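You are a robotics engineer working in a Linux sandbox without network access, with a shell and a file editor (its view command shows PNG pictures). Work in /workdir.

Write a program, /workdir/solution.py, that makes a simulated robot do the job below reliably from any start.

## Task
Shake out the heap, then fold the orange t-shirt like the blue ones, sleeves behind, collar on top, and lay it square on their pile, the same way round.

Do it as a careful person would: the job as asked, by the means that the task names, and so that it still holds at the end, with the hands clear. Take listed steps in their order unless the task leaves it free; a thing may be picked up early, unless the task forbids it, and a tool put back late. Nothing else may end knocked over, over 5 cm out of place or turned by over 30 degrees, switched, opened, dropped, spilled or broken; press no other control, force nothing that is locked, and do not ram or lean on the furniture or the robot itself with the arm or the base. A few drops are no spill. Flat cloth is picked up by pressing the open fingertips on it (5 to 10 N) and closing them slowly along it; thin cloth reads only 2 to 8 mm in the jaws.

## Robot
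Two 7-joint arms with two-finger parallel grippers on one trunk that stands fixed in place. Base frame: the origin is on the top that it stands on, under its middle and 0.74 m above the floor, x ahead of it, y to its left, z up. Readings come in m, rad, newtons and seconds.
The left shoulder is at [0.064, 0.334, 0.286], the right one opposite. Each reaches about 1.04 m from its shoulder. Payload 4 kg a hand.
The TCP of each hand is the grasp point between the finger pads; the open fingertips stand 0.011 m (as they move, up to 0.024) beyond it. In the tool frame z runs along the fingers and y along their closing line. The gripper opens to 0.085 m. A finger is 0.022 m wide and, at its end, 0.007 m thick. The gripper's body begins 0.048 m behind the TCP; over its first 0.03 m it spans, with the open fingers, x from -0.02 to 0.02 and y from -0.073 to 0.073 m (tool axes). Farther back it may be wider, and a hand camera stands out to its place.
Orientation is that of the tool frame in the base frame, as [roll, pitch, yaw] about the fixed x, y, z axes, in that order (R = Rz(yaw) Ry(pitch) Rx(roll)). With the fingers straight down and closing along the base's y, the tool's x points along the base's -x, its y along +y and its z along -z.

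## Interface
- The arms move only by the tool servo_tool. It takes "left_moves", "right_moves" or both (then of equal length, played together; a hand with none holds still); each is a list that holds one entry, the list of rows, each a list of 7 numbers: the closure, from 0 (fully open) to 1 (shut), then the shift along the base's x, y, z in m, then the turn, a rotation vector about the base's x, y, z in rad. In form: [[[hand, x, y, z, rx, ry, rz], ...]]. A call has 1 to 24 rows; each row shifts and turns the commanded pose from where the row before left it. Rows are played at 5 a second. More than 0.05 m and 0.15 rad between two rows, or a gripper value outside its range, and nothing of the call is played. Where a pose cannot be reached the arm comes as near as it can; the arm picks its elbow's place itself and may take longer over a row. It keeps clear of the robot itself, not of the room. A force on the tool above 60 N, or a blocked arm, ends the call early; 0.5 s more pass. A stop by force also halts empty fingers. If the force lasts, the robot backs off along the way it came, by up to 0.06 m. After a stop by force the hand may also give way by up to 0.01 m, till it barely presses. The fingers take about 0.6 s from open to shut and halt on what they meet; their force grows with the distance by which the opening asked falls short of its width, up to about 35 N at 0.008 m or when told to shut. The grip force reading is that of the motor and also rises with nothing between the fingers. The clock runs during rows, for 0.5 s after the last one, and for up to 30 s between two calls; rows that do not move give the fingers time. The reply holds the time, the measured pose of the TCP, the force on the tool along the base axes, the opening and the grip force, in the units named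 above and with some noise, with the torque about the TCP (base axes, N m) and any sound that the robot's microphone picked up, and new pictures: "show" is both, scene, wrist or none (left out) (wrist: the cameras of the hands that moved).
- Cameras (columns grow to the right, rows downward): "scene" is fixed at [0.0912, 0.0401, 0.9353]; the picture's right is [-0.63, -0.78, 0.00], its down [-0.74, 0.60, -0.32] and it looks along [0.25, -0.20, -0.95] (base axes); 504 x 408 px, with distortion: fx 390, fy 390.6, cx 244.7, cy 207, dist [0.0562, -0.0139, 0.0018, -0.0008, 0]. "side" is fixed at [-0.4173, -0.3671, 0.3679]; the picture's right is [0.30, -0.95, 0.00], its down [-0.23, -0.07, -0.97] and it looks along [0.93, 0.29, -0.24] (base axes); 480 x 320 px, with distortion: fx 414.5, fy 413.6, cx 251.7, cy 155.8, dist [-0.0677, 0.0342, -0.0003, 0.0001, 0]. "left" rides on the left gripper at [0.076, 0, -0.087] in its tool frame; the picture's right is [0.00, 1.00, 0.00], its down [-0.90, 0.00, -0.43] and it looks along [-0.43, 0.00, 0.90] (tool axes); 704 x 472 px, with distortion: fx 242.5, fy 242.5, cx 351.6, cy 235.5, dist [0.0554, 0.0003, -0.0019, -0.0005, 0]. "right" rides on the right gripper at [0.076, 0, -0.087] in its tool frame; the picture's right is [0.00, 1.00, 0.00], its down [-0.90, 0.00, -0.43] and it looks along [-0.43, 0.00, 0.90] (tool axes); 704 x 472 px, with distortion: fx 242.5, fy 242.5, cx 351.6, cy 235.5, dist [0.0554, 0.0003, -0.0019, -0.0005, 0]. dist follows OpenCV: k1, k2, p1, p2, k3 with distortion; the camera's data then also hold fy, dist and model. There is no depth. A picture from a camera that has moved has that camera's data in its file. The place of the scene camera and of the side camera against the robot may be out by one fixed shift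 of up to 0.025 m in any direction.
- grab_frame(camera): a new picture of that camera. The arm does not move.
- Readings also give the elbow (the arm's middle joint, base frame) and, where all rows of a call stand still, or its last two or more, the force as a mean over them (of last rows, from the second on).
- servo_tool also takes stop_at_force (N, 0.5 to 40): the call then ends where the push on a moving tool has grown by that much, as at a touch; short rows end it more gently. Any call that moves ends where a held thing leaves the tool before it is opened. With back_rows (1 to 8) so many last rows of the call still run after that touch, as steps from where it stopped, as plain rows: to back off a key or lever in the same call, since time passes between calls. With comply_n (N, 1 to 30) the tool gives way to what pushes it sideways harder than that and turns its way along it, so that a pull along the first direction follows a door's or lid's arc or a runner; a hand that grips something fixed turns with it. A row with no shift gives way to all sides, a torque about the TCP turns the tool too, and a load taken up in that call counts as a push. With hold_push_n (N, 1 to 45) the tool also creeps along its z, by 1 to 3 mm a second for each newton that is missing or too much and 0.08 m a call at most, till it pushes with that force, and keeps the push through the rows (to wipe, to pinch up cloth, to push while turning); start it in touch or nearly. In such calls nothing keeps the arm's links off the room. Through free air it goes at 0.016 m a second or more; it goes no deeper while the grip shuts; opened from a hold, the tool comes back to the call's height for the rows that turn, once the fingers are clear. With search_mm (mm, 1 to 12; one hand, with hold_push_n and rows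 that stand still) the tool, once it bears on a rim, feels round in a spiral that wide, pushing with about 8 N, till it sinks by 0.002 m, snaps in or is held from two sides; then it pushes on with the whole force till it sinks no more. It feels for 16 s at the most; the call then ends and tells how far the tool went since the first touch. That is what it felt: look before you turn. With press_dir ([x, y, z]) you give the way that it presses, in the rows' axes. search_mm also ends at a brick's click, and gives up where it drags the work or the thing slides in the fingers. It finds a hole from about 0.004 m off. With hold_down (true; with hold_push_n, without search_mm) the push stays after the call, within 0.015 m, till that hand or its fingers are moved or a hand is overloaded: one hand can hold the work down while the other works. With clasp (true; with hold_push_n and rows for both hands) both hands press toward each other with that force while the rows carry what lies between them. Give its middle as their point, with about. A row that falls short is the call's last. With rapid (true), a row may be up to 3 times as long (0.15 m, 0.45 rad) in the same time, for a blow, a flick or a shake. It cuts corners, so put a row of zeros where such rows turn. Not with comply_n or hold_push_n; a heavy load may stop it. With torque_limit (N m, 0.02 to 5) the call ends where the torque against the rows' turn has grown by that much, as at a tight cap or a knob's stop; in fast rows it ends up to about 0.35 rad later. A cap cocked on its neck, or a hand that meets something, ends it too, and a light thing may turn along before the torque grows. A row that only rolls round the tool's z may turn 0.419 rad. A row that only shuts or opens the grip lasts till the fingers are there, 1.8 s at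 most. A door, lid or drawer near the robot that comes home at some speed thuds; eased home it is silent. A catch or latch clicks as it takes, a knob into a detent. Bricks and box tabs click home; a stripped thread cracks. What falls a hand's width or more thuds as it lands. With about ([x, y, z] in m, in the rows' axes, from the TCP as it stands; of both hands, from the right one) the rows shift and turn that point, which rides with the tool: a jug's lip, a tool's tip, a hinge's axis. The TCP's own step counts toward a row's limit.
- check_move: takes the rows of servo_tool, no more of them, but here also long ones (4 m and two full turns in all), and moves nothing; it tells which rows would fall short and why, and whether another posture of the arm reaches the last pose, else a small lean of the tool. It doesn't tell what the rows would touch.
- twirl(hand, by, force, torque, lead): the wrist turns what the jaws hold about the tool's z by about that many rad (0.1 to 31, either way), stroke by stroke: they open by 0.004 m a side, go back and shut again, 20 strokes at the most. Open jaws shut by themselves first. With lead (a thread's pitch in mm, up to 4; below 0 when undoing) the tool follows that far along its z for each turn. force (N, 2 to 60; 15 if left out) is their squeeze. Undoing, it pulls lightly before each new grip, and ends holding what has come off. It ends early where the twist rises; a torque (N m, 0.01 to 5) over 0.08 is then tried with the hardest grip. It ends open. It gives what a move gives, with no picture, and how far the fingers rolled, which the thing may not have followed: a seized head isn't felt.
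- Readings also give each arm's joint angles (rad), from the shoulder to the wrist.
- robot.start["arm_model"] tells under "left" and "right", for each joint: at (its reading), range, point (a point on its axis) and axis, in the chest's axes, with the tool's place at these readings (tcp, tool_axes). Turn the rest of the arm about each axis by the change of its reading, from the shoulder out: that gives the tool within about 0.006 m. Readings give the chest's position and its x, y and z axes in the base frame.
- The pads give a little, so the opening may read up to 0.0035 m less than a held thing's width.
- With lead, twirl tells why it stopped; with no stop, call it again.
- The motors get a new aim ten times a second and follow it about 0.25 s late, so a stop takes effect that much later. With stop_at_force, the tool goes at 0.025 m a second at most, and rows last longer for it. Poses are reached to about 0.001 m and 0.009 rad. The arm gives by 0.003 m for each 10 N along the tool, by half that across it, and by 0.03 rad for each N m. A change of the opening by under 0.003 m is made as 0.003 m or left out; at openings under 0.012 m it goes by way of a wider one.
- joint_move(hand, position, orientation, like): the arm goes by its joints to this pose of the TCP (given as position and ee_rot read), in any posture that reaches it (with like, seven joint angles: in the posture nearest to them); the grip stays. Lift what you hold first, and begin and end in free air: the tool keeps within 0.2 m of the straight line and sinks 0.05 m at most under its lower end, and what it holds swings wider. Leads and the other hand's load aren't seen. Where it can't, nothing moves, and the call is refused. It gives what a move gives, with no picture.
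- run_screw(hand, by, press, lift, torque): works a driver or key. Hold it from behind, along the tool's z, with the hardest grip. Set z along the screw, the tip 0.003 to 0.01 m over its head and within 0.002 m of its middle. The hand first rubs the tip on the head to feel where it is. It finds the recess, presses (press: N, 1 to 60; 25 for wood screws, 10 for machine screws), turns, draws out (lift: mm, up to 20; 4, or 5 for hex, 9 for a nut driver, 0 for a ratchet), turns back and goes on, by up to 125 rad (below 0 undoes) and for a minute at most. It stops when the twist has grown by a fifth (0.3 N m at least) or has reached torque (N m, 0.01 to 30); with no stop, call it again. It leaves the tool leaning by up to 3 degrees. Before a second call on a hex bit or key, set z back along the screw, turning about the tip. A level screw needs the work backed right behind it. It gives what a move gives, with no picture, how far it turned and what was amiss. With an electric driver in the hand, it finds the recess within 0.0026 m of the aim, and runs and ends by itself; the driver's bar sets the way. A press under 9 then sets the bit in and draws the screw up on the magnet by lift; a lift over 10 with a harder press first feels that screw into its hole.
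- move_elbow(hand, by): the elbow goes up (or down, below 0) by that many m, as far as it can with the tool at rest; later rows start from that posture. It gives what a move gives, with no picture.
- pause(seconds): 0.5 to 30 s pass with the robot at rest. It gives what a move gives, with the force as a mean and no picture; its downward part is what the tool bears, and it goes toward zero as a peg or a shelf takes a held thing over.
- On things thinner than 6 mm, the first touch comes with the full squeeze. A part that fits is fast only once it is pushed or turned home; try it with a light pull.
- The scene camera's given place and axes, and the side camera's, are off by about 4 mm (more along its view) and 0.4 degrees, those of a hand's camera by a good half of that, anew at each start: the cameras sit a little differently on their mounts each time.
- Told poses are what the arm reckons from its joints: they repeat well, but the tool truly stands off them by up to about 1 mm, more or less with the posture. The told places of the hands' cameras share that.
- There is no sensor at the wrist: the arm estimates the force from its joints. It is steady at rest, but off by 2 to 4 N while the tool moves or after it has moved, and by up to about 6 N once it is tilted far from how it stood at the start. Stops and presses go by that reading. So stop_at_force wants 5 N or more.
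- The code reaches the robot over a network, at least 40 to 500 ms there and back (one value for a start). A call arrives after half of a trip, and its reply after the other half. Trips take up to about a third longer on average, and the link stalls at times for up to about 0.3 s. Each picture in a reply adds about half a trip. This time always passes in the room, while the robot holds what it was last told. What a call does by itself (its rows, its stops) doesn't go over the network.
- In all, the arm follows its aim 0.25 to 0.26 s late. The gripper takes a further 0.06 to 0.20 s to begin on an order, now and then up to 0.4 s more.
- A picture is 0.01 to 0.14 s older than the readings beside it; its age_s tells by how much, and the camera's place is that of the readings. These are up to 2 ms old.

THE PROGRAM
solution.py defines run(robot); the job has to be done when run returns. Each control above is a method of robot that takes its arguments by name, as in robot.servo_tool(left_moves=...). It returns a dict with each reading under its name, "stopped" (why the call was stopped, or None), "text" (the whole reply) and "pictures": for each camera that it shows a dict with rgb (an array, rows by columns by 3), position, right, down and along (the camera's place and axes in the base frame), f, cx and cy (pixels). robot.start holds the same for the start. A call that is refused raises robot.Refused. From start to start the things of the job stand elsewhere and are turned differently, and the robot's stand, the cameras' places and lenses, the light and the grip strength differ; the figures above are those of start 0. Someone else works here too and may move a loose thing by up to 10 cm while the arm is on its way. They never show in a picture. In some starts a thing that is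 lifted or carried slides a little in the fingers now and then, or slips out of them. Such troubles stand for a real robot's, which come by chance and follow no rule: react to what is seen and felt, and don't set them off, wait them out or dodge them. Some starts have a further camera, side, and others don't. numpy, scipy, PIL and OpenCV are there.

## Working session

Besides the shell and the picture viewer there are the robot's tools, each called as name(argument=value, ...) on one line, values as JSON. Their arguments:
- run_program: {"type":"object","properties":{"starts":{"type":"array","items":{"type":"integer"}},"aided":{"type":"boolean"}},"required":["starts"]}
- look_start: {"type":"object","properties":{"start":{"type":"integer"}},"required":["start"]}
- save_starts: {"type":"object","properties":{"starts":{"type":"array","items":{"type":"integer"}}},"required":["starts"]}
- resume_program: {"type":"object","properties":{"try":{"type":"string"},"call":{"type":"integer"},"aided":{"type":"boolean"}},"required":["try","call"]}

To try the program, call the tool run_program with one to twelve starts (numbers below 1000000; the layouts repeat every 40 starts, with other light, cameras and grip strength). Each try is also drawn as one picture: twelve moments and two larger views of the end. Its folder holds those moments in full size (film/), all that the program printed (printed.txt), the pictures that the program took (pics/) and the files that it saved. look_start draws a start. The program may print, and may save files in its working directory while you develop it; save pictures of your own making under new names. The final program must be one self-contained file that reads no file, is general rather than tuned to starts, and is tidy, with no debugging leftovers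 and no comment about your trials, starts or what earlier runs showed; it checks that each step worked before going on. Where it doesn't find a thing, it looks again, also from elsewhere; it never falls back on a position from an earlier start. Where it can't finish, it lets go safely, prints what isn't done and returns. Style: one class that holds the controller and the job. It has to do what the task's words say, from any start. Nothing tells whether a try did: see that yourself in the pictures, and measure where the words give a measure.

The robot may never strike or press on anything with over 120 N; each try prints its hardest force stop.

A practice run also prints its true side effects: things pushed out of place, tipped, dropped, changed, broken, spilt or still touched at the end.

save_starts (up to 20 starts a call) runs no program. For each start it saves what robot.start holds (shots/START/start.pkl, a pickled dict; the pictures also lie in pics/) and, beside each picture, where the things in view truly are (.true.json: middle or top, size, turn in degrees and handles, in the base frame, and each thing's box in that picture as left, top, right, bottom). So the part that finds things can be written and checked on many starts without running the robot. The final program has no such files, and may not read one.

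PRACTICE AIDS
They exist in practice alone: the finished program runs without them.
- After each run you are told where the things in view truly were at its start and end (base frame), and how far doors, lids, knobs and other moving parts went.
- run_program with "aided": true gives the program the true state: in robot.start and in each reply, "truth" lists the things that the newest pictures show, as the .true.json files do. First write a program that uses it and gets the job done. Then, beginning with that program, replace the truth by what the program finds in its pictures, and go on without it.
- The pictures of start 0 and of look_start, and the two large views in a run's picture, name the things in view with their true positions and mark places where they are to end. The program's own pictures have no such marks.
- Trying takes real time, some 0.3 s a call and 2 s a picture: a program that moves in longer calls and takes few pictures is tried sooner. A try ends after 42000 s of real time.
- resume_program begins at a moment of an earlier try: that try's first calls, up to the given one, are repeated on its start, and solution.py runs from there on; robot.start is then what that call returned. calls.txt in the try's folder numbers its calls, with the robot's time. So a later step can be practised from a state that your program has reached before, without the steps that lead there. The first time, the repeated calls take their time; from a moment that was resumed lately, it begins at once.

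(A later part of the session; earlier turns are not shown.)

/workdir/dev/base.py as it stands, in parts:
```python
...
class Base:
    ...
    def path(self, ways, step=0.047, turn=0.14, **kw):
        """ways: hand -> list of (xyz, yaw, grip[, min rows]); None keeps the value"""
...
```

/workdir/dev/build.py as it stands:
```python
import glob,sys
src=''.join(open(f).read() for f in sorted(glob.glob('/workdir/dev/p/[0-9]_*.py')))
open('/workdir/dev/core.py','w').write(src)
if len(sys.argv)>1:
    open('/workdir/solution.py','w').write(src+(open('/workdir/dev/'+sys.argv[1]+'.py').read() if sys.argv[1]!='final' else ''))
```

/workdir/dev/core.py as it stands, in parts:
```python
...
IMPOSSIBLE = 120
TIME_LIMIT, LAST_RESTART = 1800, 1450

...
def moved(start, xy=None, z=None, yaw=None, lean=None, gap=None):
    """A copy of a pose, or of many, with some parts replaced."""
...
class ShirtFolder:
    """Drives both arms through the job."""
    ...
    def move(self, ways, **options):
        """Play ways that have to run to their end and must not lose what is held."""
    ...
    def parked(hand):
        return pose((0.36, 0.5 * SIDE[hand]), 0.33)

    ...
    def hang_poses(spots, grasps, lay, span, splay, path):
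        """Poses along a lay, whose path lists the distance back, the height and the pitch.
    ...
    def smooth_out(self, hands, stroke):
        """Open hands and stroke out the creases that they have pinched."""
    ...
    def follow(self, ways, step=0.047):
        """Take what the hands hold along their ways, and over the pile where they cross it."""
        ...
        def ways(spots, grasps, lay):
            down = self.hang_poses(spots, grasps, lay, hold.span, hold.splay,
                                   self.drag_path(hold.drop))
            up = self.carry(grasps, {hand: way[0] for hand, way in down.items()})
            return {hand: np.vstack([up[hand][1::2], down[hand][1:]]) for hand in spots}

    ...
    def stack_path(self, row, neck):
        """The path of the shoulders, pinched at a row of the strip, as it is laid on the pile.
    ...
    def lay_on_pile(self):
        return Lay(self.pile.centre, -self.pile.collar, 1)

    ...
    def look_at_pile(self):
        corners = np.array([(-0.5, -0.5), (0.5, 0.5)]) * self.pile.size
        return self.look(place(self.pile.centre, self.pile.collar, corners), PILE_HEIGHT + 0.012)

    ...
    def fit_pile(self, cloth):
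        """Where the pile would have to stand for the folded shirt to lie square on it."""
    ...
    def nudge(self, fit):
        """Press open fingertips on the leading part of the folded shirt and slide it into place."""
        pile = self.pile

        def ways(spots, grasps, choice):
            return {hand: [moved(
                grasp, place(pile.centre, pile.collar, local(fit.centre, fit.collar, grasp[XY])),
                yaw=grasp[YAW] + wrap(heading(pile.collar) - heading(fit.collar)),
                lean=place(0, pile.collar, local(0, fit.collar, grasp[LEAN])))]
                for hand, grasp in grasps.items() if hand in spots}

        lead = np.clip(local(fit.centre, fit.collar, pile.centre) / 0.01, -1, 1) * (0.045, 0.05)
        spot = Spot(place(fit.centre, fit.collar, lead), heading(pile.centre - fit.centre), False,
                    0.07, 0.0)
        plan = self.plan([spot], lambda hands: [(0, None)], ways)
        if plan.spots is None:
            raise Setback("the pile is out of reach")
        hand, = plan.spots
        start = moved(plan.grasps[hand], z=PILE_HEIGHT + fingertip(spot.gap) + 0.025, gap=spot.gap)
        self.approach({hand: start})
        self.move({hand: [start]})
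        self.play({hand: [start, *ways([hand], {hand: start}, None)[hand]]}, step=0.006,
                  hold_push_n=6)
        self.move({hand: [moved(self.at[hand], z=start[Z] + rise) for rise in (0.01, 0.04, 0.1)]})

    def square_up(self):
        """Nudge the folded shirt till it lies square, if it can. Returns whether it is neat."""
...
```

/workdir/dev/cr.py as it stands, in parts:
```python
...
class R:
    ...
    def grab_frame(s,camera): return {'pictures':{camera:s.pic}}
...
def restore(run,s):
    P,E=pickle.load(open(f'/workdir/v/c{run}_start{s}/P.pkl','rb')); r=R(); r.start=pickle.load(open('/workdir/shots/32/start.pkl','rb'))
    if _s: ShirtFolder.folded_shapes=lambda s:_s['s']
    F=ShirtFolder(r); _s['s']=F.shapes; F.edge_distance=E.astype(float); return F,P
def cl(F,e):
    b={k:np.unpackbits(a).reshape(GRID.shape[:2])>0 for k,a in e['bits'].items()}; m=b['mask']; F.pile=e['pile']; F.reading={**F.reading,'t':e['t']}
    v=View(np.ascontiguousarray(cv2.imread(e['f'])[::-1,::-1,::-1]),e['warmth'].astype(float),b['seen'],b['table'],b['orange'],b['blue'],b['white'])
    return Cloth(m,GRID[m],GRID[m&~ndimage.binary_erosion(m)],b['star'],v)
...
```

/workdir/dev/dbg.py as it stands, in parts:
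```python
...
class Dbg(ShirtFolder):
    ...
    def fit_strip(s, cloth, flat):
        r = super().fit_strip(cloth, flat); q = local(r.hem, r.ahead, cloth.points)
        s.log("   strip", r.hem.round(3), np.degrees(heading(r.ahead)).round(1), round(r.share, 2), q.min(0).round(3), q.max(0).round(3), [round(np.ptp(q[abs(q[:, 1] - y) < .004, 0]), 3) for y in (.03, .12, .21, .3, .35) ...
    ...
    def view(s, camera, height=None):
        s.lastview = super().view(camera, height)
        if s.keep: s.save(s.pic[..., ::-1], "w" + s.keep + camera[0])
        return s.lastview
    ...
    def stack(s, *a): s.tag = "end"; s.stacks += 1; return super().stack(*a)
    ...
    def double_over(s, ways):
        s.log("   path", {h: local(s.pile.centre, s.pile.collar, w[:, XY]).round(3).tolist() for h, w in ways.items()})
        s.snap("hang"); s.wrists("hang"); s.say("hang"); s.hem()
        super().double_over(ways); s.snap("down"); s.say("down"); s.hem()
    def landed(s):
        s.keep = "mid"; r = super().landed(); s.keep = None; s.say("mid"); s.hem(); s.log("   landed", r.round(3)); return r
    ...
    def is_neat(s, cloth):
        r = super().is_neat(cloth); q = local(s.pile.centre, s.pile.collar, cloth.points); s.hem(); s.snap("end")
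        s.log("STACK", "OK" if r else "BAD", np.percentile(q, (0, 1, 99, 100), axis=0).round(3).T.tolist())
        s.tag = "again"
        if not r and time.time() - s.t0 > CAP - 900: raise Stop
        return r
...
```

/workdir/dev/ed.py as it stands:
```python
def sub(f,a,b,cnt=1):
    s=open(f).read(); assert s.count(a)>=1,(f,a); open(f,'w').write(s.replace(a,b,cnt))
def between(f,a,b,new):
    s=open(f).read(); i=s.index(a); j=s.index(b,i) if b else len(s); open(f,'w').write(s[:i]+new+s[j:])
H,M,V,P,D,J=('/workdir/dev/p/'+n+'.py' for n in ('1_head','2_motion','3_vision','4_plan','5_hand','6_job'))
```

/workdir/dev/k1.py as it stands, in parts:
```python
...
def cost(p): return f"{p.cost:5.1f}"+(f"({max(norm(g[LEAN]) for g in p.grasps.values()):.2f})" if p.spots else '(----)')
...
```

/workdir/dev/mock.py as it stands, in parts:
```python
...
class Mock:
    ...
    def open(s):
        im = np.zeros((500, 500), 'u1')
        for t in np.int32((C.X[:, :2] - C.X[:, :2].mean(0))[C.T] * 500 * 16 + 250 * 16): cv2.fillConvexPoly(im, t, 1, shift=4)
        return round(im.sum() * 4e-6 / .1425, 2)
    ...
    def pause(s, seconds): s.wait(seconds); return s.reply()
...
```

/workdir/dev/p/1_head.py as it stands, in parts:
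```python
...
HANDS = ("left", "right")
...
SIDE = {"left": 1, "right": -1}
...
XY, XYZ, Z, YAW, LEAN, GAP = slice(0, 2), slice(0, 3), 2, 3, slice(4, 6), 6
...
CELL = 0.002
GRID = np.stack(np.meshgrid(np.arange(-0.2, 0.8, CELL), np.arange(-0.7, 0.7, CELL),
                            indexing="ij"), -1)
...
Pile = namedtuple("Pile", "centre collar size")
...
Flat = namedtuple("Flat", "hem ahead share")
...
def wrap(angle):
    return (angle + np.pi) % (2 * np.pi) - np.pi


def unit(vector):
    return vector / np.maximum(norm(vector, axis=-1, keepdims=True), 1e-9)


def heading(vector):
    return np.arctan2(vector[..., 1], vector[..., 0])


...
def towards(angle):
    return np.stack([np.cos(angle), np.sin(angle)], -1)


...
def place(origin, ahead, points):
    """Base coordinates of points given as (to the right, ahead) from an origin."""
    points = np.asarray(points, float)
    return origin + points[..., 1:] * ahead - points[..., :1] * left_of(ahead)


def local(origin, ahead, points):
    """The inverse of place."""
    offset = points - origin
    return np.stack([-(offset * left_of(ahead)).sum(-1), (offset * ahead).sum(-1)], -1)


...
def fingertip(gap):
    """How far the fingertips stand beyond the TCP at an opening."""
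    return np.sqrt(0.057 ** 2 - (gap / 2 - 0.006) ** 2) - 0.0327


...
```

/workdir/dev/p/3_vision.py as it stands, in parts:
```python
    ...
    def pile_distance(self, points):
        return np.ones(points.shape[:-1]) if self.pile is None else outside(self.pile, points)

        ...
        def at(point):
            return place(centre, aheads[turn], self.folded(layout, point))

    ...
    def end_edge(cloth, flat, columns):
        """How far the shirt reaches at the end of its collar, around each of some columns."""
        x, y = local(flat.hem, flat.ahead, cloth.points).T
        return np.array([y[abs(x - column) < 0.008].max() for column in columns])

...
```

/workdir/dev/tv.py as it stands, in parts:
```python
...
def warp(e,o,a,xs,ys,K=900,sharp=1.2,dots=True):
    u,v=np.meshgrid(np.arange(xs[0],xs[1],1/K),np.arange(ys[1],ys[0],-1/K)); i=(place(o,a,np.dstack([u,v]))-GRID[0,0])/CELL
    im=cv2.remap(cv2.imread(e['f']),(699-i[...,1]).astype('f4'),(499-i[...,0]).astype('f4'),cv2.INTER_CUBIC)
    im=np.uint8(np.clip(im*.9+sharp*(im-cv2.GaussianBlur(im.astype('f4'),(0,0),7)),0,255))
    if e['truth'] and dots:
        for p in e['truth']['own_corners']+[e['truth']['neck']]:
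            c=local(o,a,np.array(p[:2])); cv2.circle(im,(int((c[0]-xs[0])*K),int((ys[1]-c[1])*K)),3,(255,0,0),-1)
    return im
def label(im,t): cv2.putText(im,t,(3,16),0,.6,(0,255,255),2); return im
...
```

```bash
cd /workdir/dev; sed -n 125,191p mock.py | cut -c1-220; grep -n "is_neat\|landed\|double_over\|def stack\|def do_job\|margins\|print_peeps" dbg.py; cat > e19.py <<'E'
from ed import *
between(J,'    def double_over(self, ways):','    def stack(self, cloth, strip):','''    def double_over(self, ways):
        """Lay the hanging strip out to the far edge of the pile, and back over itself.

        Where the hem end lands off the middle, the strip hangs askew. The hand on that side
        then gives way along it, and if that is not enough both move over.
        """
        collar = self.pile.collar
        slopes = np.radians([90, 90, 90, 75, 50, 30, 0])
        slack = -np.c_[np.outer(np.cos(slopes), collar), np.sin(slopes)]

        def go(stations, skew, shifts):
            legs = {hand: way[stations] for hand, way in ways.items()}
            for hand, leg in legs.items():
                leg[:, XYZ] += SIDE[hand] * skew / 2 * slack[stations]
                leg[:, XY] += place(0, collar, np.outer(shifts, (1, 0)))
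            self.follow(legs, step=0.033)

        skew, shift = 0.006, 0.0
        for retries in (2, 1, 0):
            go([0, 1, 2], skew, (shift, shift, 0.6 * shift))
            offset = self.landed().mean()
            if not retries or abs(offset) < 0.007:
                break
            go([1, 0], skew, (shift, shift))
            if retries == 2:
                skew = np.clip(skew + offset / 2.3, -0.012, 0.02)
            else:
                shift = np.clip(-offset, -0.02, 0.02)
            go([0], skew, [shift])
            self.reading = self.robot.pause(seconds=1.0)
        go([3, 4, 5, 6], skew, (0.4 * shift, 0, 0, 0))

''')
E
python3 e19.py; python3 build.py
cat > mkexp.py <<'E'
from cr import *; import base64,zlib
F,P=restore('016',6011); i=[i for i,e in enumerate(P) if e['tag']=='landed'][0]; p=P[i]['pile']
j=max(k for k in range(i) if P[k]['tag']=='look'); c=cl(F,P[j]); F.pile=p
hov=[e for e in P[j:i] if e['tag']=='hover']; ahead=unit(np.mean([h['pose'][XY] for h in hov],0)-c.points.mean(0))
st=F.fit_strip(c,F.fit_strip(c,Flat(c.points.mean(0)-.21*ahead,ahead,1)))
x,y=local(st.hem,st.ahead,c.points).T; col=np.clip(abs(np.percentile(x[y>y.max()-.09],(1,99))).mean()-.022,.066,.078)
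print(F.end_edge(c,st,(-col,col)),y.max(),col,p)
row=F.end_edge(c,st,(-col,col)).mean()-.058
top=base64.b64encode(zlib.compress(np.packbits(F.edge_distance>0).tobytes())).decode()
open('exp_head.py','w').write(f'''
import base64,zlib
def setup(robot):
    F=ShirtFolder(robot); F.pile=Pile(np.array({p.centre.tolist()}),np.array({p.collar.tolist()}),np.array({p.size.tolist()})); F.centre=F.pile.centre
    top=np.unpackbits(np.frombuffer(zlib.decompress(base64.b64decode("{top}")),np.uint8)).reshape(GRID.shape[:2])>0
    F.edge_distance=np.maximum(CELL*(ndimage.distance_transform_edt(top)-ndimage.distance_transform_edt(~top)),.025-F.pile_distance(GRID))
    return F,{row},{y.max()}
''')
E
python3 mkexp.py; wc -c exp_head.py
```

```text
    def shot(s, tag=''):
        im = s.render('film')['rgb'][..., ::-1].copy(); cv2.putText(im, f'{s.t:.1f} {tag}', (3, 16), 0, .5, (0, 255, 255), 1); s.film.append(im)
    def catch(s, h):
        L = (C.X[:, :3] - s.p[h]) @ s.R[h]; w = s.w[h]
        ok = (abs(L[:, 0]) < .0125) & (abs(L[:, 1]) < w / 2 + .009) & (L[:, 2] < ext(w) + .0065) & (L[:, 2] > -.05) & (C.W > 0)
        if not ok.any(): return
        i = np.nonzero(ok)[0]; L = L[i]; lay = np.clip(ext(w) - L[:, 2], 0, .03)
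        y = L[:, 1]; lo, hi = max(y.min() - .006, -w / 2), min(y.max() + .006, w / 2); m = (lo + hi) / 2; half = (hi - lo) / 2
        E = np.c_[L[:, 0], np.tanh((y - m) / .004) * (.0022 + lay * .3), .021 - np.clip(half - abs(y - m), -.0, .05) * .9 - lay * .5]
        s.hold[h] = dict(i=i, L=L, E=E, w=w); C.W[i] = 0
        C.TH[:, HANDS.index(h)] = i[np.argmin(C.GEO[:, i], axis=1)]
    def drop(s, h):
        if s.hold[h] is not None: C.W[s.hold[h]['i']] = 1; s.hold[h] = None; C.TH[:, HANDS.index(h)] = -1
    def tick(s, goal):
        """0.1 s"""
        moving = False
        for h in HANDS:
            p, R, w = goal[h]; w = np.clip(w, s.w[h] - .016, s.w[h] + .016)
            if w < s.w[h] - 1e-4 and s.hold[h] is None and s.w[h] > .008: s.catch(h)
            if w > s.w[h] + 1e-4 and w > .012: s.drop(h)
            mv = np.abs(p - s.p[h]).max() > 1e-5 or np.abs(R - s.R[h]).max() > 1e-4
            if mv:
                s.p[h], s.R[h], s.P[h], _ = s.arm[h].ik(p, R); e = np.linalg.norm(s.p[h] - p); a = Rot.from_matrix(s.R[h] @ R.T).magnitude()
                if e > .004 or a > .06: s.note(f'short {h} {e:.3f} {a:.2f} at {p.round(2)} q {s.arm[h].q.round(2)}')
            k = s.hold[h]; moving |= k is not None and (mv or w != s.w[h]); s.w[h] = w
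            if k is not None:
                f = np.clip(1 - w / k['w'], 0, 1); L = k['L'] + (k['E'] - k['L']) * [f, f, np.sqrt(1 - (1 - f) ** 2)]; x = s.p[h] + L @ s.R[h].T; x[:, 2] = np.maximum(x[:, 2], .002)
                C.KV[k['i'], :3] = (x - C.X[k['i'], :3]) / .1
                if s.slip and s.p[h][2] > .08 and mv and s.rng.rand() < s.slip: s.drop(h); s.note('slip ' + h)
            tips = s.p[h] + np.array([(x, y * (w / 2 + .004), ext(w)) for x in (-.011, .011) for y in (-1, 1)]) @ s.R[h].T
            d = tips[:, :2] - s.pc; g = np.where((abs(d @ C.BOX[1, :2]) < .0945) & (abs(d @ C.BOX[2, :2]) < .1145), .042, 0) - tips[:, 2]
            s.force[h] = np.array([0., 0, max(0, g.max() + .002) * 3300])
            if s.force[h][2] > 25: s.note(f'press {h} {s.force[h][2]:.0f} N at {s.p[h].round(3)}')
        if all(s.hold[h] is not None for h in HANDS):
            a, b = s.hold['left']['i'], s.hold['right']['i']; over = (np.linalg.norm(C.X[a, None, :3] - C.X[b, :3], axis=2) - C.GEO[np.ix_(a, b)]).max()
            d = s.p['right'] - s.p['left']; f = max(0, over) * 300 * d / np.linalg.norm(d); s.force['left'] += f; s.force['right'] -= f
            if over > .03: s.note(f'overstretch {over:.3f}')
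        S = {h: spheres(s.p[h], s.R[h], s.P[h], s.w[h]) for h in HANDS}; S['post'] = np.array(POST); S['l'] = S['left'][:15]; S['r'] = S['right'][:15]; S['lb'] = S['left'][-9:]; S['rb'] = S['right'][-9:]
        for a, b in (('left', 'right'), ('left', 'post'), ('right', 'post'), ('l', 'lb'), ('r', 'rb')):
            g = np.linalg.norm(S[a][:, None, :3] - S[b][:, :3], axis=2) - S[a][:, None, 3] - S[b][:, 3]; s.mingap = min(s.mingap, g.min())
            if g.min() < 0: s.note(f'HIT {a}-{b} {g.min():.3f} {divmod(int(g.argmin()), g.shape[1])} L{s.p["left"].round(2)} R{s.p["right"].round(2)}')
        for h in HANDS:
            if (S[h][4:15, 2] - S[h][4:15, 3]).min() < 0: s.note('HIT table ' + h)
        s.t += .1; held = any(k is not None for k in s.hold.values())
        if held: s.quiet = 0
        if s.quiet < 12: C.advance(80); s.quiet += 1
        if s.filming and held and round(s.t * 10) % s.filming == 0: s.shot()
    def servo_tool(s, left_moves=None, right_moves=None, rapid=False, stop_at_force=None, show=None, **kw):
        mv = {h: np.array(m[0], float) for h, m in (('left', left_moves), ('right', right_moves)) if m}; n = len(next(iter(mv.values()))); k = 3 if rapid else 1
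        for m in mv.values():
            if len(m) != n or not 1 <= n <= 24 or np.linalg.norm(m[:, 1:4], axis=1).max() > .05 * k or np.linalg.norm(m[:, 4:], axis=1).max() > .15 * k or m[:, 0].min() < 0 or m[:, 0].max() > 1: raise Refused('bad rows')
        s.wait(.2); f0 = {h: s.force[h].copy() for h in mv}; aim = {h: [(s.p[h], s.R[h], s.w[h])] for h in HANDS}
        for i in range(n):
            sub = 2
            if stop_at_force: sub = max(2, int(max(np.linalg.norm(m[i, 1:4]) for m in mv.values()) / .0025))
            if all(np.linalg.norm(m[i, 1:]) < .001 for m in mv.values()) and any(m[i, 0] != s.c[h] for h, m in mv.items()): sub = 8
            for h in HANDS:
                r = mv[h][i] if h in mv else np.r_[s.c[h], np.zeros(6)]; s.c[h] = r[0]
                for j in range(sub):
                    p, R, w = aim[h][-1]; aim[h].append((p + r[1:4] / sub, Rot.from_rotvec(r[4:] / sub).as_matrix() @ R, .085 * (1 - r[0])))
        N = len(aim['left']); stopped = None
        for i in range(1, N + 5):
            a, b = min(i, N - 1), min(max(i - 1, 0), N - 1)
            s.tick({h: ((aim[h][a][0] + aim[h][b][0]) / 2, aim[h][b][1], aim[h][b][2]) for h in HANDS})
            if stop_at_force and any(np.linalg.norm(s.force[h] - f0[h]) > stop_at_force for h in mv): stopped = 'stopped at touch'; s.wait(.4); break
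        s.wait(.2)
        return s.reply({'wrist': list(mv), 'scene': ['scene'], 'both': ['scene', *mv]}.get(show, ()), stopped)
120:    def stack(s, *a): s.tag = "end"; s.stacks += 1; return super().stack(*a)
123:    def double_over(s, ways):
126:        super().double_over(ways); s.snap("down"); s.say("down"); s.hem()
127:    def landed(s):
128:        s.keep = "mid"; r = super().landed(); s.keep = None; s.say("mid"); s.hem(); s.log("   landed", r.round(3)); return r
131:    def is_neat(s, cloth):
132:        r = super().is_neat(cloth); q = local(s.pile.centre, s.pile.collar, cloth.points); s.hem(); s.snap("end")
137:    def do_job(s):
[0.41268108 0.40651519] 0.4202313033725986 0.06637739790097702 Pile(centre=array([0.48297924, 0.02127734]), collar=array([-0.82530719,  0.56468402]), size=array([0.19104067, 0.23005108]))
2816 exp_head.py
```

```bash
cd /workdir/dev; sed -i 's/def is_neat(s, cloth):/def is_neat(s, cloth, pile):/; s/super().is_neat(cloth);/super().is_neat(cloth, pile);/' dbg.py
cat > exp_tail.py <<'E'

def report(F,tag):
    c=ShirtFolder.look_at_pile(F); p=F.pile; f=F.fit_pile(c); t=F.robot.grab_frame(camera='scene')
    cv2.imwrite(f'top_{F.reading["t"]:04.0f}.png',c.view.rgb[::-1,::-1,::-1])
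    print(tag,'t',round(F.reading['t']),'off',np.int_(1000*local(p.centre,p.collar,f.centre)),round(float(wrap(heading(f.collar)-heading(p.collar))),2),'neat',F.is_neat(c,p),F.is_neat(c,f),'star',np.int_(1000*local(p.centre,p.collar,GRID[c.star].mean(0))))
    return c
def spy(F):
    l0,p0=F.landed,F.play
    def landed():
        r=l0(); print('landed',np.int_(1000*r),[round(F.at[h][Z],3) for h in HANDS]); return r
    def play(ways,step=.047,**o):
        r=p0(ways,step,**o)
        if 'hold_push_n' in o:
            h,=ways; print('  push',h,r,np.round(F.reading[h+'_force'],1),'tip',round(F.reading[h+'_position'][2]-fingertip(.07),4),F.at[h][LEAN].round(2),F.reading['text'][:160].replace('\n',' '))
        return r
    F.landed,F.play=landed,play; F.look_at_pile=lambda:report(F,'look')
def displaced(p,x,y,a): return p._replace(centre=place(p.centre,p.collar,(-x,-y)),collar=towards(heading(p.collar)-a))
def run(robot):
    F,row,neck=setup(robot); spy(F)
    span=norm(F.at['left'][XY]-F.at['right'][XY])
    F.double_over(F.hang_poses(dict.fromkeys(HANDS),F.at,F.lay_on_pile(),span,None,F.stack_path(row,neck)))
    F.smooth_out(HANDS,.065*F.pile.collar); report(F,'laid')
    F.nudge(displaced(F.pile,.012,.018,.12))
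    print('square',F.square_up())
E
cat > x8.py <<'E'
"""nudge plans on all layouts, and the experiment's calls on the mock"""
import sys,time; sys.path.insert(0,'/workdir/dev')
from cr import *
for s in range(6000,6012):
    F,P=restore('016',s); p=F.pile=P[-1]['pile']; F.at={h:F.parked(h) for h in HANDS}; o=[]
    F.approach=lambda g:o.append((*g,round(cost[0],1))); F.move=F.play=lambda *a,**k:None; pl=F.plan; cost=[0]
    def plan(*a):
        r=pl(*a); cost[0]=r.cost; return r
    F.plan=plan
    for x,y,a in((.02,0,0),(-.02,0,.1),(0,.02,-.1),(0,-.02,0),(.013,.044,.32)):
        F.nudge(p._replace(centre=place(p.centre,p.collar,(x,y)),collar=towards(heading(p.collar)+a)))
    print(s,o)
E
time python3 x8.py
sed 's/^G\[.run.\](Proxy(m))/sq=D.square_up\ndef square_up(s):\n    s.nudge(s.pile._replace(centre=s.pile.centre+.015)); return sq(s)\nD.square_up=square_up\nG["run"](Proxy(m))/' x7.py > x9.py; time python3 x9.py 32; tail -12 ../runs/mock_start32/log.txt | cut -c1-200
```

```text
6000 [('left', np.float64(0.0)), ('left', np.float64(0.0)), ('left', np.float64(0.0)), ('left', np.float64(0.0)), ('left', np.float64(0.0))]
6001 [('left', np.float64(0.0)), ('left', np.float64(0.0)), ('left', np.float64(0.0)), ('left', np.float64(0.0)), ('left', np.float64(0.0))]
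6002 [('left', np.float64(0.0)), ('left', np.float64(0.0)), ('left', np.float64(0.0)), ('left', np.float64(0.0)), ('left', np.float64(0.0))]
6003 [('left', np.float64(0.0)), ('left', np.float64(0.0)), ('left', np.float64(0.0)), ('left', np.float64(0.0)), ('left', np.float64(0.0))]
6004 [('left', np.float64(0.0)), ('left', np.float64(0.0)), ('left', np.float64(0.0)), ('left', np.float64(0.0)), ('left', np.float64(0.0))]
6005 [('left', np.float64(0.0)), ('left', np.float64(0.0)), ('left', np.float64(0.0)), ('left', np.float64(0.0)), ('left', np.float64(0.0))]
6006 [('left', np.float64(0.0)), ('left', np.float64(0.0)), ('left', np.float64(0.0)), ('left', np.float64(0.0)), ('left', np.float64(0.0))]
6007 [('left', np.float64(0.0)), ('left', np.float64(0.0)), ('left', np.float64(0.0)), ('left', np.float64(0.0)), ('left', np.float64(0.0))]
6008 [('left', np.float64(0.0)), ('left', np.float64(0.0)), ('left', np.float64(0.0)), ('left', np.float64(0.0)), ('left', np.float64(0.0))]
6009 [('left', np.float64(0.0)), ('left', np.float64(0.0)), ('left', np.float64(0.0)), ('left', np.float64(0.0)), ('left', np.float64(0.0))]
6010 [('left', np.float64(0.0)), ('left', np.float64(0.0)), ('left', np.float64(0.0)), ('left', np.float64(0.0)), ('left', np.float64(0.0))]
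6011 [('left', np.float64(0.0)), ('left', np.float64(0.0)), ('left', np.float64(0.0)), ('left', np.float64(0.0)), ('left', np.float64(0.0))]
    joint_move left [ 0.6  0.2  0.3  2.  -0.1  0.9  2.1] -> [0.3 0.2 0.  2.  0.  0.9 2. ] 7.0
    joint_move left [ 0.5  0.2  0.4  1.2 -0.1  1.8 -0.9] -> [ 0.2  0.2  0.   1.2 -0.   1.8 -1. ] 7.0
    joint_move right [-1.   0.1 -0.5  1.7  0.1  1.4  0.5] -> [-0.5  0.1  0.   1.7 -0.   1.4  0.5] 7.0
[150s 24 #64] looked end l [0.423, 0.239, 0.463] F[0.4, 0.9, -0.3] w0.085 r [0.36, -0.5, 0.33] F[0.7, -0.2, 0.0] w0.085
   truth {'own_corners': [[0.491, 0.057, 0.002], [0.397, 0.321, 0.044], [0.382, 0.464, 0.002], [0.337, 0.046, 0.002]], 'neck': [0.347, 0.256, 0.058], 'lies_open': 0.56, 'top_z': 0.061} area 0.07 star 
   on pile [[-0.177, -0.084, 0.002], [0.076, 0.037, 0.044], [0.216, 0.067, 0.002], [-0.204, 0.068, 0.002], [0.006, 0.08, 0.058]] 0.06071183457970619
STACK BAD [[-0.179, -0.156, 0.179, 0.2], [-0.146, -0.134, 0.104, 0.114]]
   on pile [[-0.177, -0.084, 0.002], [0.076, 0.037, 0.044], [0.216, 0.067, 0.002], [-0.204, 0.068, 0.002], [0.006, 0.08, 0.058]] 0.06071183457970619
STACK BAD [[-0.179, -0.156, 0.179, 0.2], [-0.146, -0.134, 0.104, 0.114]]
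[150s 24 #64] end l [0.423, 0.239, 0.463] F[0.4, 0.9, -0.3] w0.085 r [0.36, -0.5, 0.33] F[0.7, -0.2, 0.0] w0.085

mingap 0.06436049597088822 t 150.39999999999574 real 24.04911708831787
real	0m1.340s
user	0m1.329s
sys	0m0.148s

real	0m25.202s
user	0m25.048s
sys	0m0.165s
```

```bash
cd /workdir/dev; cat core.py exp_head.py exp_tail.py > ../solution.py; python3 -c "import ast;ast.parse(open('/workdir/solution.py').read())"
```

```text
(no output)
```

resume_program(try="016_start6011", call=166, aided=true)

```text
start 6011: the program ran to its end; ended at 434 s after 34 calls; force stops 0; side effects: none; picture: runs/017_start6011/film.png
truly, at the start (base frame, m): orange t-shirt middle [0.191, -0.182, 0.027], its own corners (two of the hem, then the upper outer ends) [[0.197, -0.173, 0.001], [0.145, -0.201, 0.001], [0.11, -0.218, 0.002], [0.273, -0.141, 0.001]], the middle of its top edge [0.085, -0.167, 0.003], 24% lying open; folded blue t-shirt middle [0.48, 0.025, 0.031], turned 56.0 degrees; folded blue t-shirt middle [0.48, 0.027, 0.01], turned 53.0 degrees
truly, at the end (base frame, m): orange t-shirt middle [0.492, 0.015, 0.056], its own corners (two of the hem, then the upper outer ends) [[0.401, 0.026, 0.046], [0.449, 0.093, 0.048], [0.493, 0.026, 0.048], [0.448, 0.018, 0.051]], the middle of its top edge [0.408, 0.091, 0.043], 28% lying open; folded blue t-shirt middle [0.48, 0.025, 0.031], turned 56.0 degrees; folded blue t-shirt middle [0.48, 0.027, 0.01], turned 53.0 degrees
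landed [-71 112] [np.float64(0.256), np.float64(0.262)]
landed [-84  99] [np.float64(0.251), np.float64(0.266)]
landed [-92  89] [np.float64(0.251), np.float64(0.266)]
laid t 407 off [ 1 -1] -0.02 neat True True star [  5 -48]
  push left None [ 2.5 -2.3  1.2] tip 0.0492 [-0.01  0.01] t: 421.5 left_position: [0.4668, 0.0861, 0.0656] left_ee_rot: [3.136, 0.009, 2.07] left_force: [2.5, -2.3, 1.2] left_moment: [0.14, -0.1, -0.09] left_grip_width
look t 433 off [3 3] -0.04 neat True True star [  9 -37]
square True
```

```bash
cd /workdir/runs/017_start6011; ls . pics; tail -22 calls.txt; cat > /workdir/dev/ex.py <<'E'
import sys,glob; sys.path.insert(0,'/workdir/dev')
from cr import *; from tv import warp,label,out
p=Pile(np.array([0.48297924,0.02127734]),np.array([-0.82530719,0.56468402]),np.array([.191,.230])); T=[]; K=1700
for r in sys.argv[1:]:
  for f in sorted(glob.glob(f'/workdir/runs/{r}_start6011/top_*.png')):
    B=warp(dict(f=f,truth=None),p.centre,p.collar,(-.14,.14),(-.14,.15),K,dots=False); w,h=p.size/2
    cv2.rectangle(B,(int((.14-w)*K),int((.15-h)*K)),(int((.14+w)*K),int((.15+h)*K)),(255,255,255),1); T.append(label(B,r+f[-9:-4]))
out(T,4)
E
cd /workdir/dev; python3 ex.py 017
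```

```text
.:
calls.txt
film
film.png
pics
printed.txt
solution.py
top_0407.png
top_0433.png

pics:
202_left.json
202_left.png
203_right.json
203_right.png
208_left.json
208_left.png
209_right.json
209_right.png
215_left.json
215_left.png
216_right.json
216_right.png
223_right.json
223_right.png
224_scene.json
224_scene.png
235_right.json
235_right.png
236_scene.json
236_scene.png
179 392.6 s servo_tool
180 392.8 s grab_frame
181 393.1 s grab_frame
182 396.1 s servo_tool
183 398.6 s servo_tool
184 401.9 s servo_tool
185 404.5 s joint_move
186 406.2 s joint_move
187 407.1 s servo_tool
188 407.2 s grab_frame
189 407.7 s grab_frame
190 414.5 s servo_tool
191 417.4 s joint_move
192 418.2 s servo_tool
193 419.6 s servo_tool
194 421.5 s servo_tool
195 423.1 s servo_tool
196 427.0 s servo_tool
197 432.2 s joint_move
198 433.1 s servo_tool
199 433.2 s grab_frame
200 433.7 s grab_frame
```

View /workdir/v/a.png

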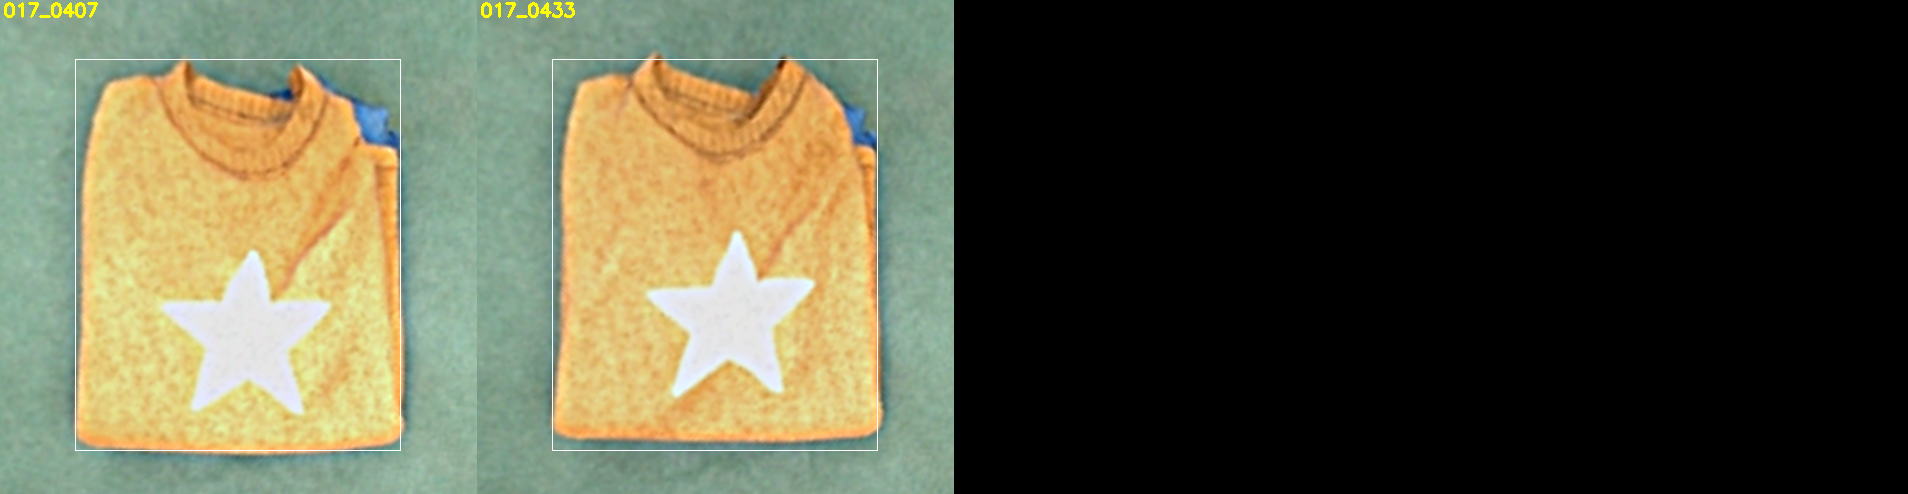

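```bash
cd /workdir/dev; python3 - <<'E'
from ed import *
sub(J,'''        self.play({hand: [start, *ways([hand], {hand: start}, None)[hand]]}, step=0.006,
                  hold_push_n=6)
''','''        self.play({hand: [start] * 10}, hold_push_n=NUDGE_FORCE)
        self.play(ways([hand], self.at, None), step=0.005, hold_push_n=NUDGE_FORCE)
''')
sub(H,'TIME_LIMIT, LAST_RESTART','NUDGE_FORCE = 8\nTIME_LIMIT, LAST_RESTART')
s=open('exp_tail.py').read()
s=s.replace("    return c\n","""    for k in t.get('truth',[]): print('    ',str(k.get('name'))[:8],[np.int_(1000*local(p.centre,p.collar,np.array(q[:2]))).tolist() for q in k.get('own_corners',[])[:2]+[k.get('middle',[0,0])]])
    return c
""").replace(",F.reading['text'][:160].replace('\\n',' ')","")
s=s[:s.index('def run(')]+'''def run(robot):
    global NUDGE_FORCE
    F,row,neck=setup(robot); spy(F)
    span=norm(F.at['left'][XY]-F.at['right'][XY])
    F.double_over(F.hang_poses(dict.fromkeys(HANDS),F.at,F.lay_on_pile(),span,None,F.stack_path(row,neck)))
    F.smooth_out(HANDS,.065*F.pile.collar); report(F,'laid')
    for NUDGE_FORCE,d in((8,(0,-.018,0)),(8,(.018,0,0)),(15,(0,.018,0)),(15,(-.018,0,.15))):
        F.nudge(displaced(F.pile,*d)); report(F,f'{NUDGE_FORCE}{d}')
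'''
open('exp_tail.py','w').write(s)
E
python3 build.py; sed 's/skew, shift = 0.006, 0.0/skew, shift = 0.017, 0.0/' core.py | cat - exp_head.py exp_tail.py > ../solution.py; python3 -c "import ast;ast.parse(open('/workdir/solution.py').read())"; grep -n "truth" dbg.py | head -5; head -c 500 ../shots/11/pics/000_scene.true.json
```

```text
16:            for t in r.get("truth") or []:
17:                if "orange" in t["name"]: o.truth = t
30:        s.f = open("log.txt", "w"); s.t0 = time.time(); s.hist = []; s.n = 0; s.truth = None; s.tag = "heap"; s.im = None; s.raw = robot; s.stacks = 0; s.quiet = False; s.keep = None
56:        t = s.truth
57:        if t: s.log("   truth", {k: np.round(t[k], 3).tolist() for k in ("own_corners", "neck", "lies_open", "top_z") if k in t}, "area", round(area(c.mask), 3), "star", round(area(c.star), 4))
{"time_s": 0.0, "things": [{"name": "orange t-shirt", "centre": [0.191, -0.182, 0.027], "corners": [[0.086, -0.131, 0.008], [0.138, -0.292, 0.007], [0.255, -0.257, 0.037], [0.299, -0.097, 0.003]], "top_z": 0.077, "own_corners": [[0.197, -0.173, 0.001], [0.145, -0.201, 0.001], [0.11, -0.218, 0.002], [0.273, -0.141, 0.001]], "lies_open": 0.24, "neck": [0.085, -0.167, 0.003], "box": [115, 256, 255, 361]}, {"name": "folded blue t-shirt", "centre": [0.48, 0.025, 0.031], "size": [0.189, 0.229, 0.021],
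```

```bash
cd /workdir/dev; sed -i "s/k.get('middle',\[0,0\])/k.get('centre',[0,0])/" exp_tail.py; sed 's/skew, shift = 0.006, 0.0/skew, shift = 0.017, 0.0/' core.py | cat - exp_head.py exp_tail.py > ../solution.py
```

```text
(no output)
```

resume_program(try="016_start6011", call=166, aided=true)

```text
start 6011: the program crashed; ended at 423 s after 29 calls; force stops 0; side effects: none; picture: runs/018_start6011/film.png
truly, at the start (base frame, m): orange t-shirt middle [0.191, -0.182, 0.027], its own corners (two of the hem, then the upper outer ends) [[0.197, -0.173, 0.001], [0.145, -0.201, 0.001], [0.11, -0.218, 0.002], [0.273, -0.141, 0.001]], the middle of its top edge [0.085, -0.167, 0.003], 24% lying open; folded blue t-shirt middle [0.48, 0.025, 0.031], turned 56.0 degrees; folded blue t-shirt middle [0.48, 0.027, 0.01], turned 53.0 degrees
truly, at the end (base frame, m): orange t-shirt middle [0.489, 0.012, 0.058], its own corners (two of the hem, then the upper outer ends) [[0.409, 0.013, 0.043], [0.426, 0.081, 0.047], [0.495, 0.028, 0.048], [0.466, 0.008, 0.05]], the middle of its top edge [0.419, 0.076, 0.045], 24% lying open; folded blue t-shirt middle [0.48, 0.025, 0.031], turned 56.0 degrees; folded blue t-shirt middle [0.48, 0.027, 0.01], turned 53.0 degrees
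landed [-64  96] [np.float64(0.25), np.float64(0.267)]
landed [-69  93] [np.float64(0.249), np.float64(0.269)]
landed [-83  76] [np.float64(0.249), np.float64(0.269)]
laid t 407 off [-4  8] 0.02 neat False False star [  0 -47]
     orange t [[-48, 56], [17, 81], [-3, -3]]
     folded b [[1, 4]]
     folded b [[3, 5]]
  push left None [-0.1  0.8  7.2] tip 0.052 [0.   0.01]
  push left None [-3.3  3.4  7. ] tip 0.0501 [0.   0.01]
Traceback (most recent call last):
  File "solution.py", line 1909, in run
    F.nudge(displaced(F.pile,*d)); report(F,f'{NUDGE_FORCE}{d}')
    ~~~~~~~^^^^^^^^^^^^^^^^^^^^^^
  File "solution.py", line 1830, in nudge
    self.move({hand: [moved(self.at[hand], z=start[Z] + rise) for rise in (0.01, 0.04, 0.1)]})
    ~~~~~~~~~^^^^^^^^^^^^^^^^^^^^^^^^^^^^^^^^^^^^^^^^^^^^^^^^^^^^^^^^^^^^^^^^^^^^^^^^^^^^^^^^^
  File "solution.py", line 458, in move
    raise Setback(stopped)
<run_path>.Setback: stopped in row 4 (left hand): the held thing left the tool; the commanded pose is now the measured one
```

```bash
cd /workdir/dev; cat ../runs/018_start6011/printed.txt | cut -c1-200; python3 ex.py 018
```

```text
landed [-64  96] [np.float64(0.25), np.float64(0.267)]
landed [-69  93] [np.float64(0.249), np.float64(0.269)]
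landed [-83  76] [np.float64(0.249), np.float64(0.269)]
laid t 407 off [-4  8] 0.02 neat False False star [  0 -47]
     orange t [[-48, 56], [17, 81], [-3, -3]]
     folded b [[1, 4]]
     folded b [[3, 5]]
  push left None [-0.1  0.8  7.2] tip 0.052 [0.   0.01]
  push left None [-3.3  3.4  7. ] tip 0.0501 [0.   0.01]
Traceback (most recent call last):
  File "solution.py", line 1909, in run
    F.nudge(displaced(F.pile,*d)); report(F,f'{NUDGE_FORCE}{d}')
    ~~~~~~~^^^^^^^^^^^^^^^^^^^^^^
  File "solution.py", line 1830, in nudge
    self.move({hand: [moved(self.at[hand], z=start[Z] + rise) for rise in (0.01, 0.04, 0.1)]})
    ~~~~~~~~~^^^^^^^^^^^^^^^^^^^^^^^^^^^^^^^^^^^^^^^^^^^^^^^^^^^^^^^^^^^^^^^^^^^^^^^^^^^^^^^^^
  File "solution.py", line 458, in move
    raise Setback(stopped)
<run_path>.Setback: stopped in row 4 (left hand): the held thing left the tool; the commanded pose is now the measured one
```

View /workdir/v/a.png

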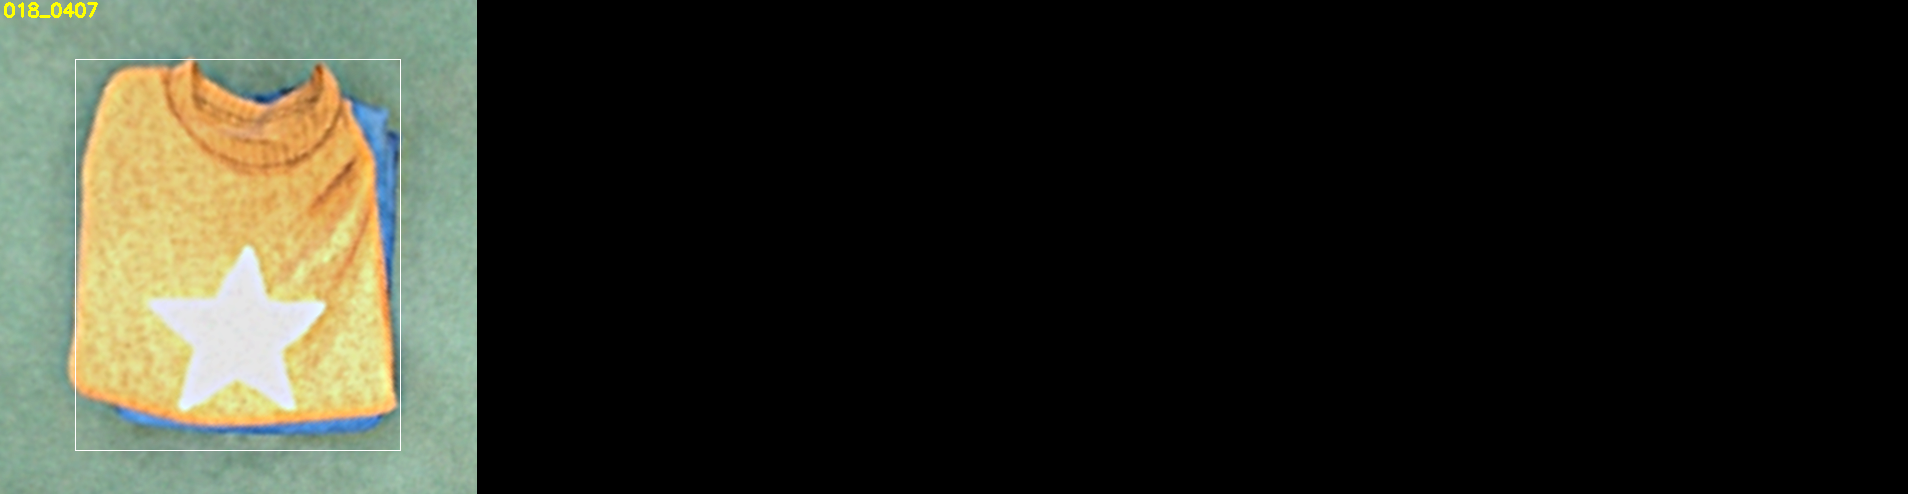

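```bash
cd /workdir/dev; python3 - <<'E'
from ed import *
between(J,'    def double_over(self, ways):','    def stack(self, cloth, strip):','''    def double_over(self, ways):
        """Lay the hanging strip out to the far edge of the pile, and back over itself.

        A hem end that lands off the middle of the pile is lifted and landed again.
        """
        def go(stations, shifts):
            aside = place(0, self.pile.collar, np.outer(shifts, (1, 0)))
            self.follow({hand: moved(way[stations], way[stations, XY] + aside)
                         for hand, way in ways.items()}, step=0.033)

        half, shift = self.pile.size[0] / 2, -0.014
        for retries in (2, 1, 0):
            go([0, 1, 2], (shift, shift, 0.6 * shift))
            left, right = self.landed()
            offset = (left + right) / 2
            if not retries or abs(offset) < (0.004 if max(-left, right) > half + 0.004 else 0.012):
                break
            before, shift = shift, np.clip(shift - offset, -0.04, 0.03)
            go([1, 0, 0], (before, before, shift))
            self.reading = self.robot.pause(seconds=1.0)
        cover = np.clip((min(left, -half) + max(right, half)) / 2, -0.008, 0.008)
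        go([3, 4, 5, 6], (0.4 * shift, cover, cover, cover))

''')
sub(J,'''        self.move({hand: [moved(self.at[hand], z=start[Z] + rise) for rise in (0.01, 0.04, 0.1)]})
''','''        self.play({hand: [moved(self.at[hand], z=start[Z] + 0.02)]}, step=0.01)
        self.move({hand: [moved(self.at[hand], z=start[Z] + 0.1)]})
''')
s=open('exp_tail.py').read()
s=s.replace("((8,(0,-.018,0)),(8,(.018,0,0)),(15,(0,.018,0)),(15,(-.018,0,.15)))","((18,(0,-.018,0)),(18,(.018,0,0)),(8,(-.018,0,0)))")
open('exp_tail.py','w').write(s)
E
python3 build.py; sed 's/2, -0.014$/2, -0.028/' core.py | cat - exp_head.py exp_tail.py > ../solution.py; grep -n "half, shift = " ../solution.py; ls ../runs/018_start6011/film | tail -3
```

```text
1725:        half, shift = self.pile.size[0] / 2, -0.028
09_408s.png
10_423s.png
11_423s.png
```

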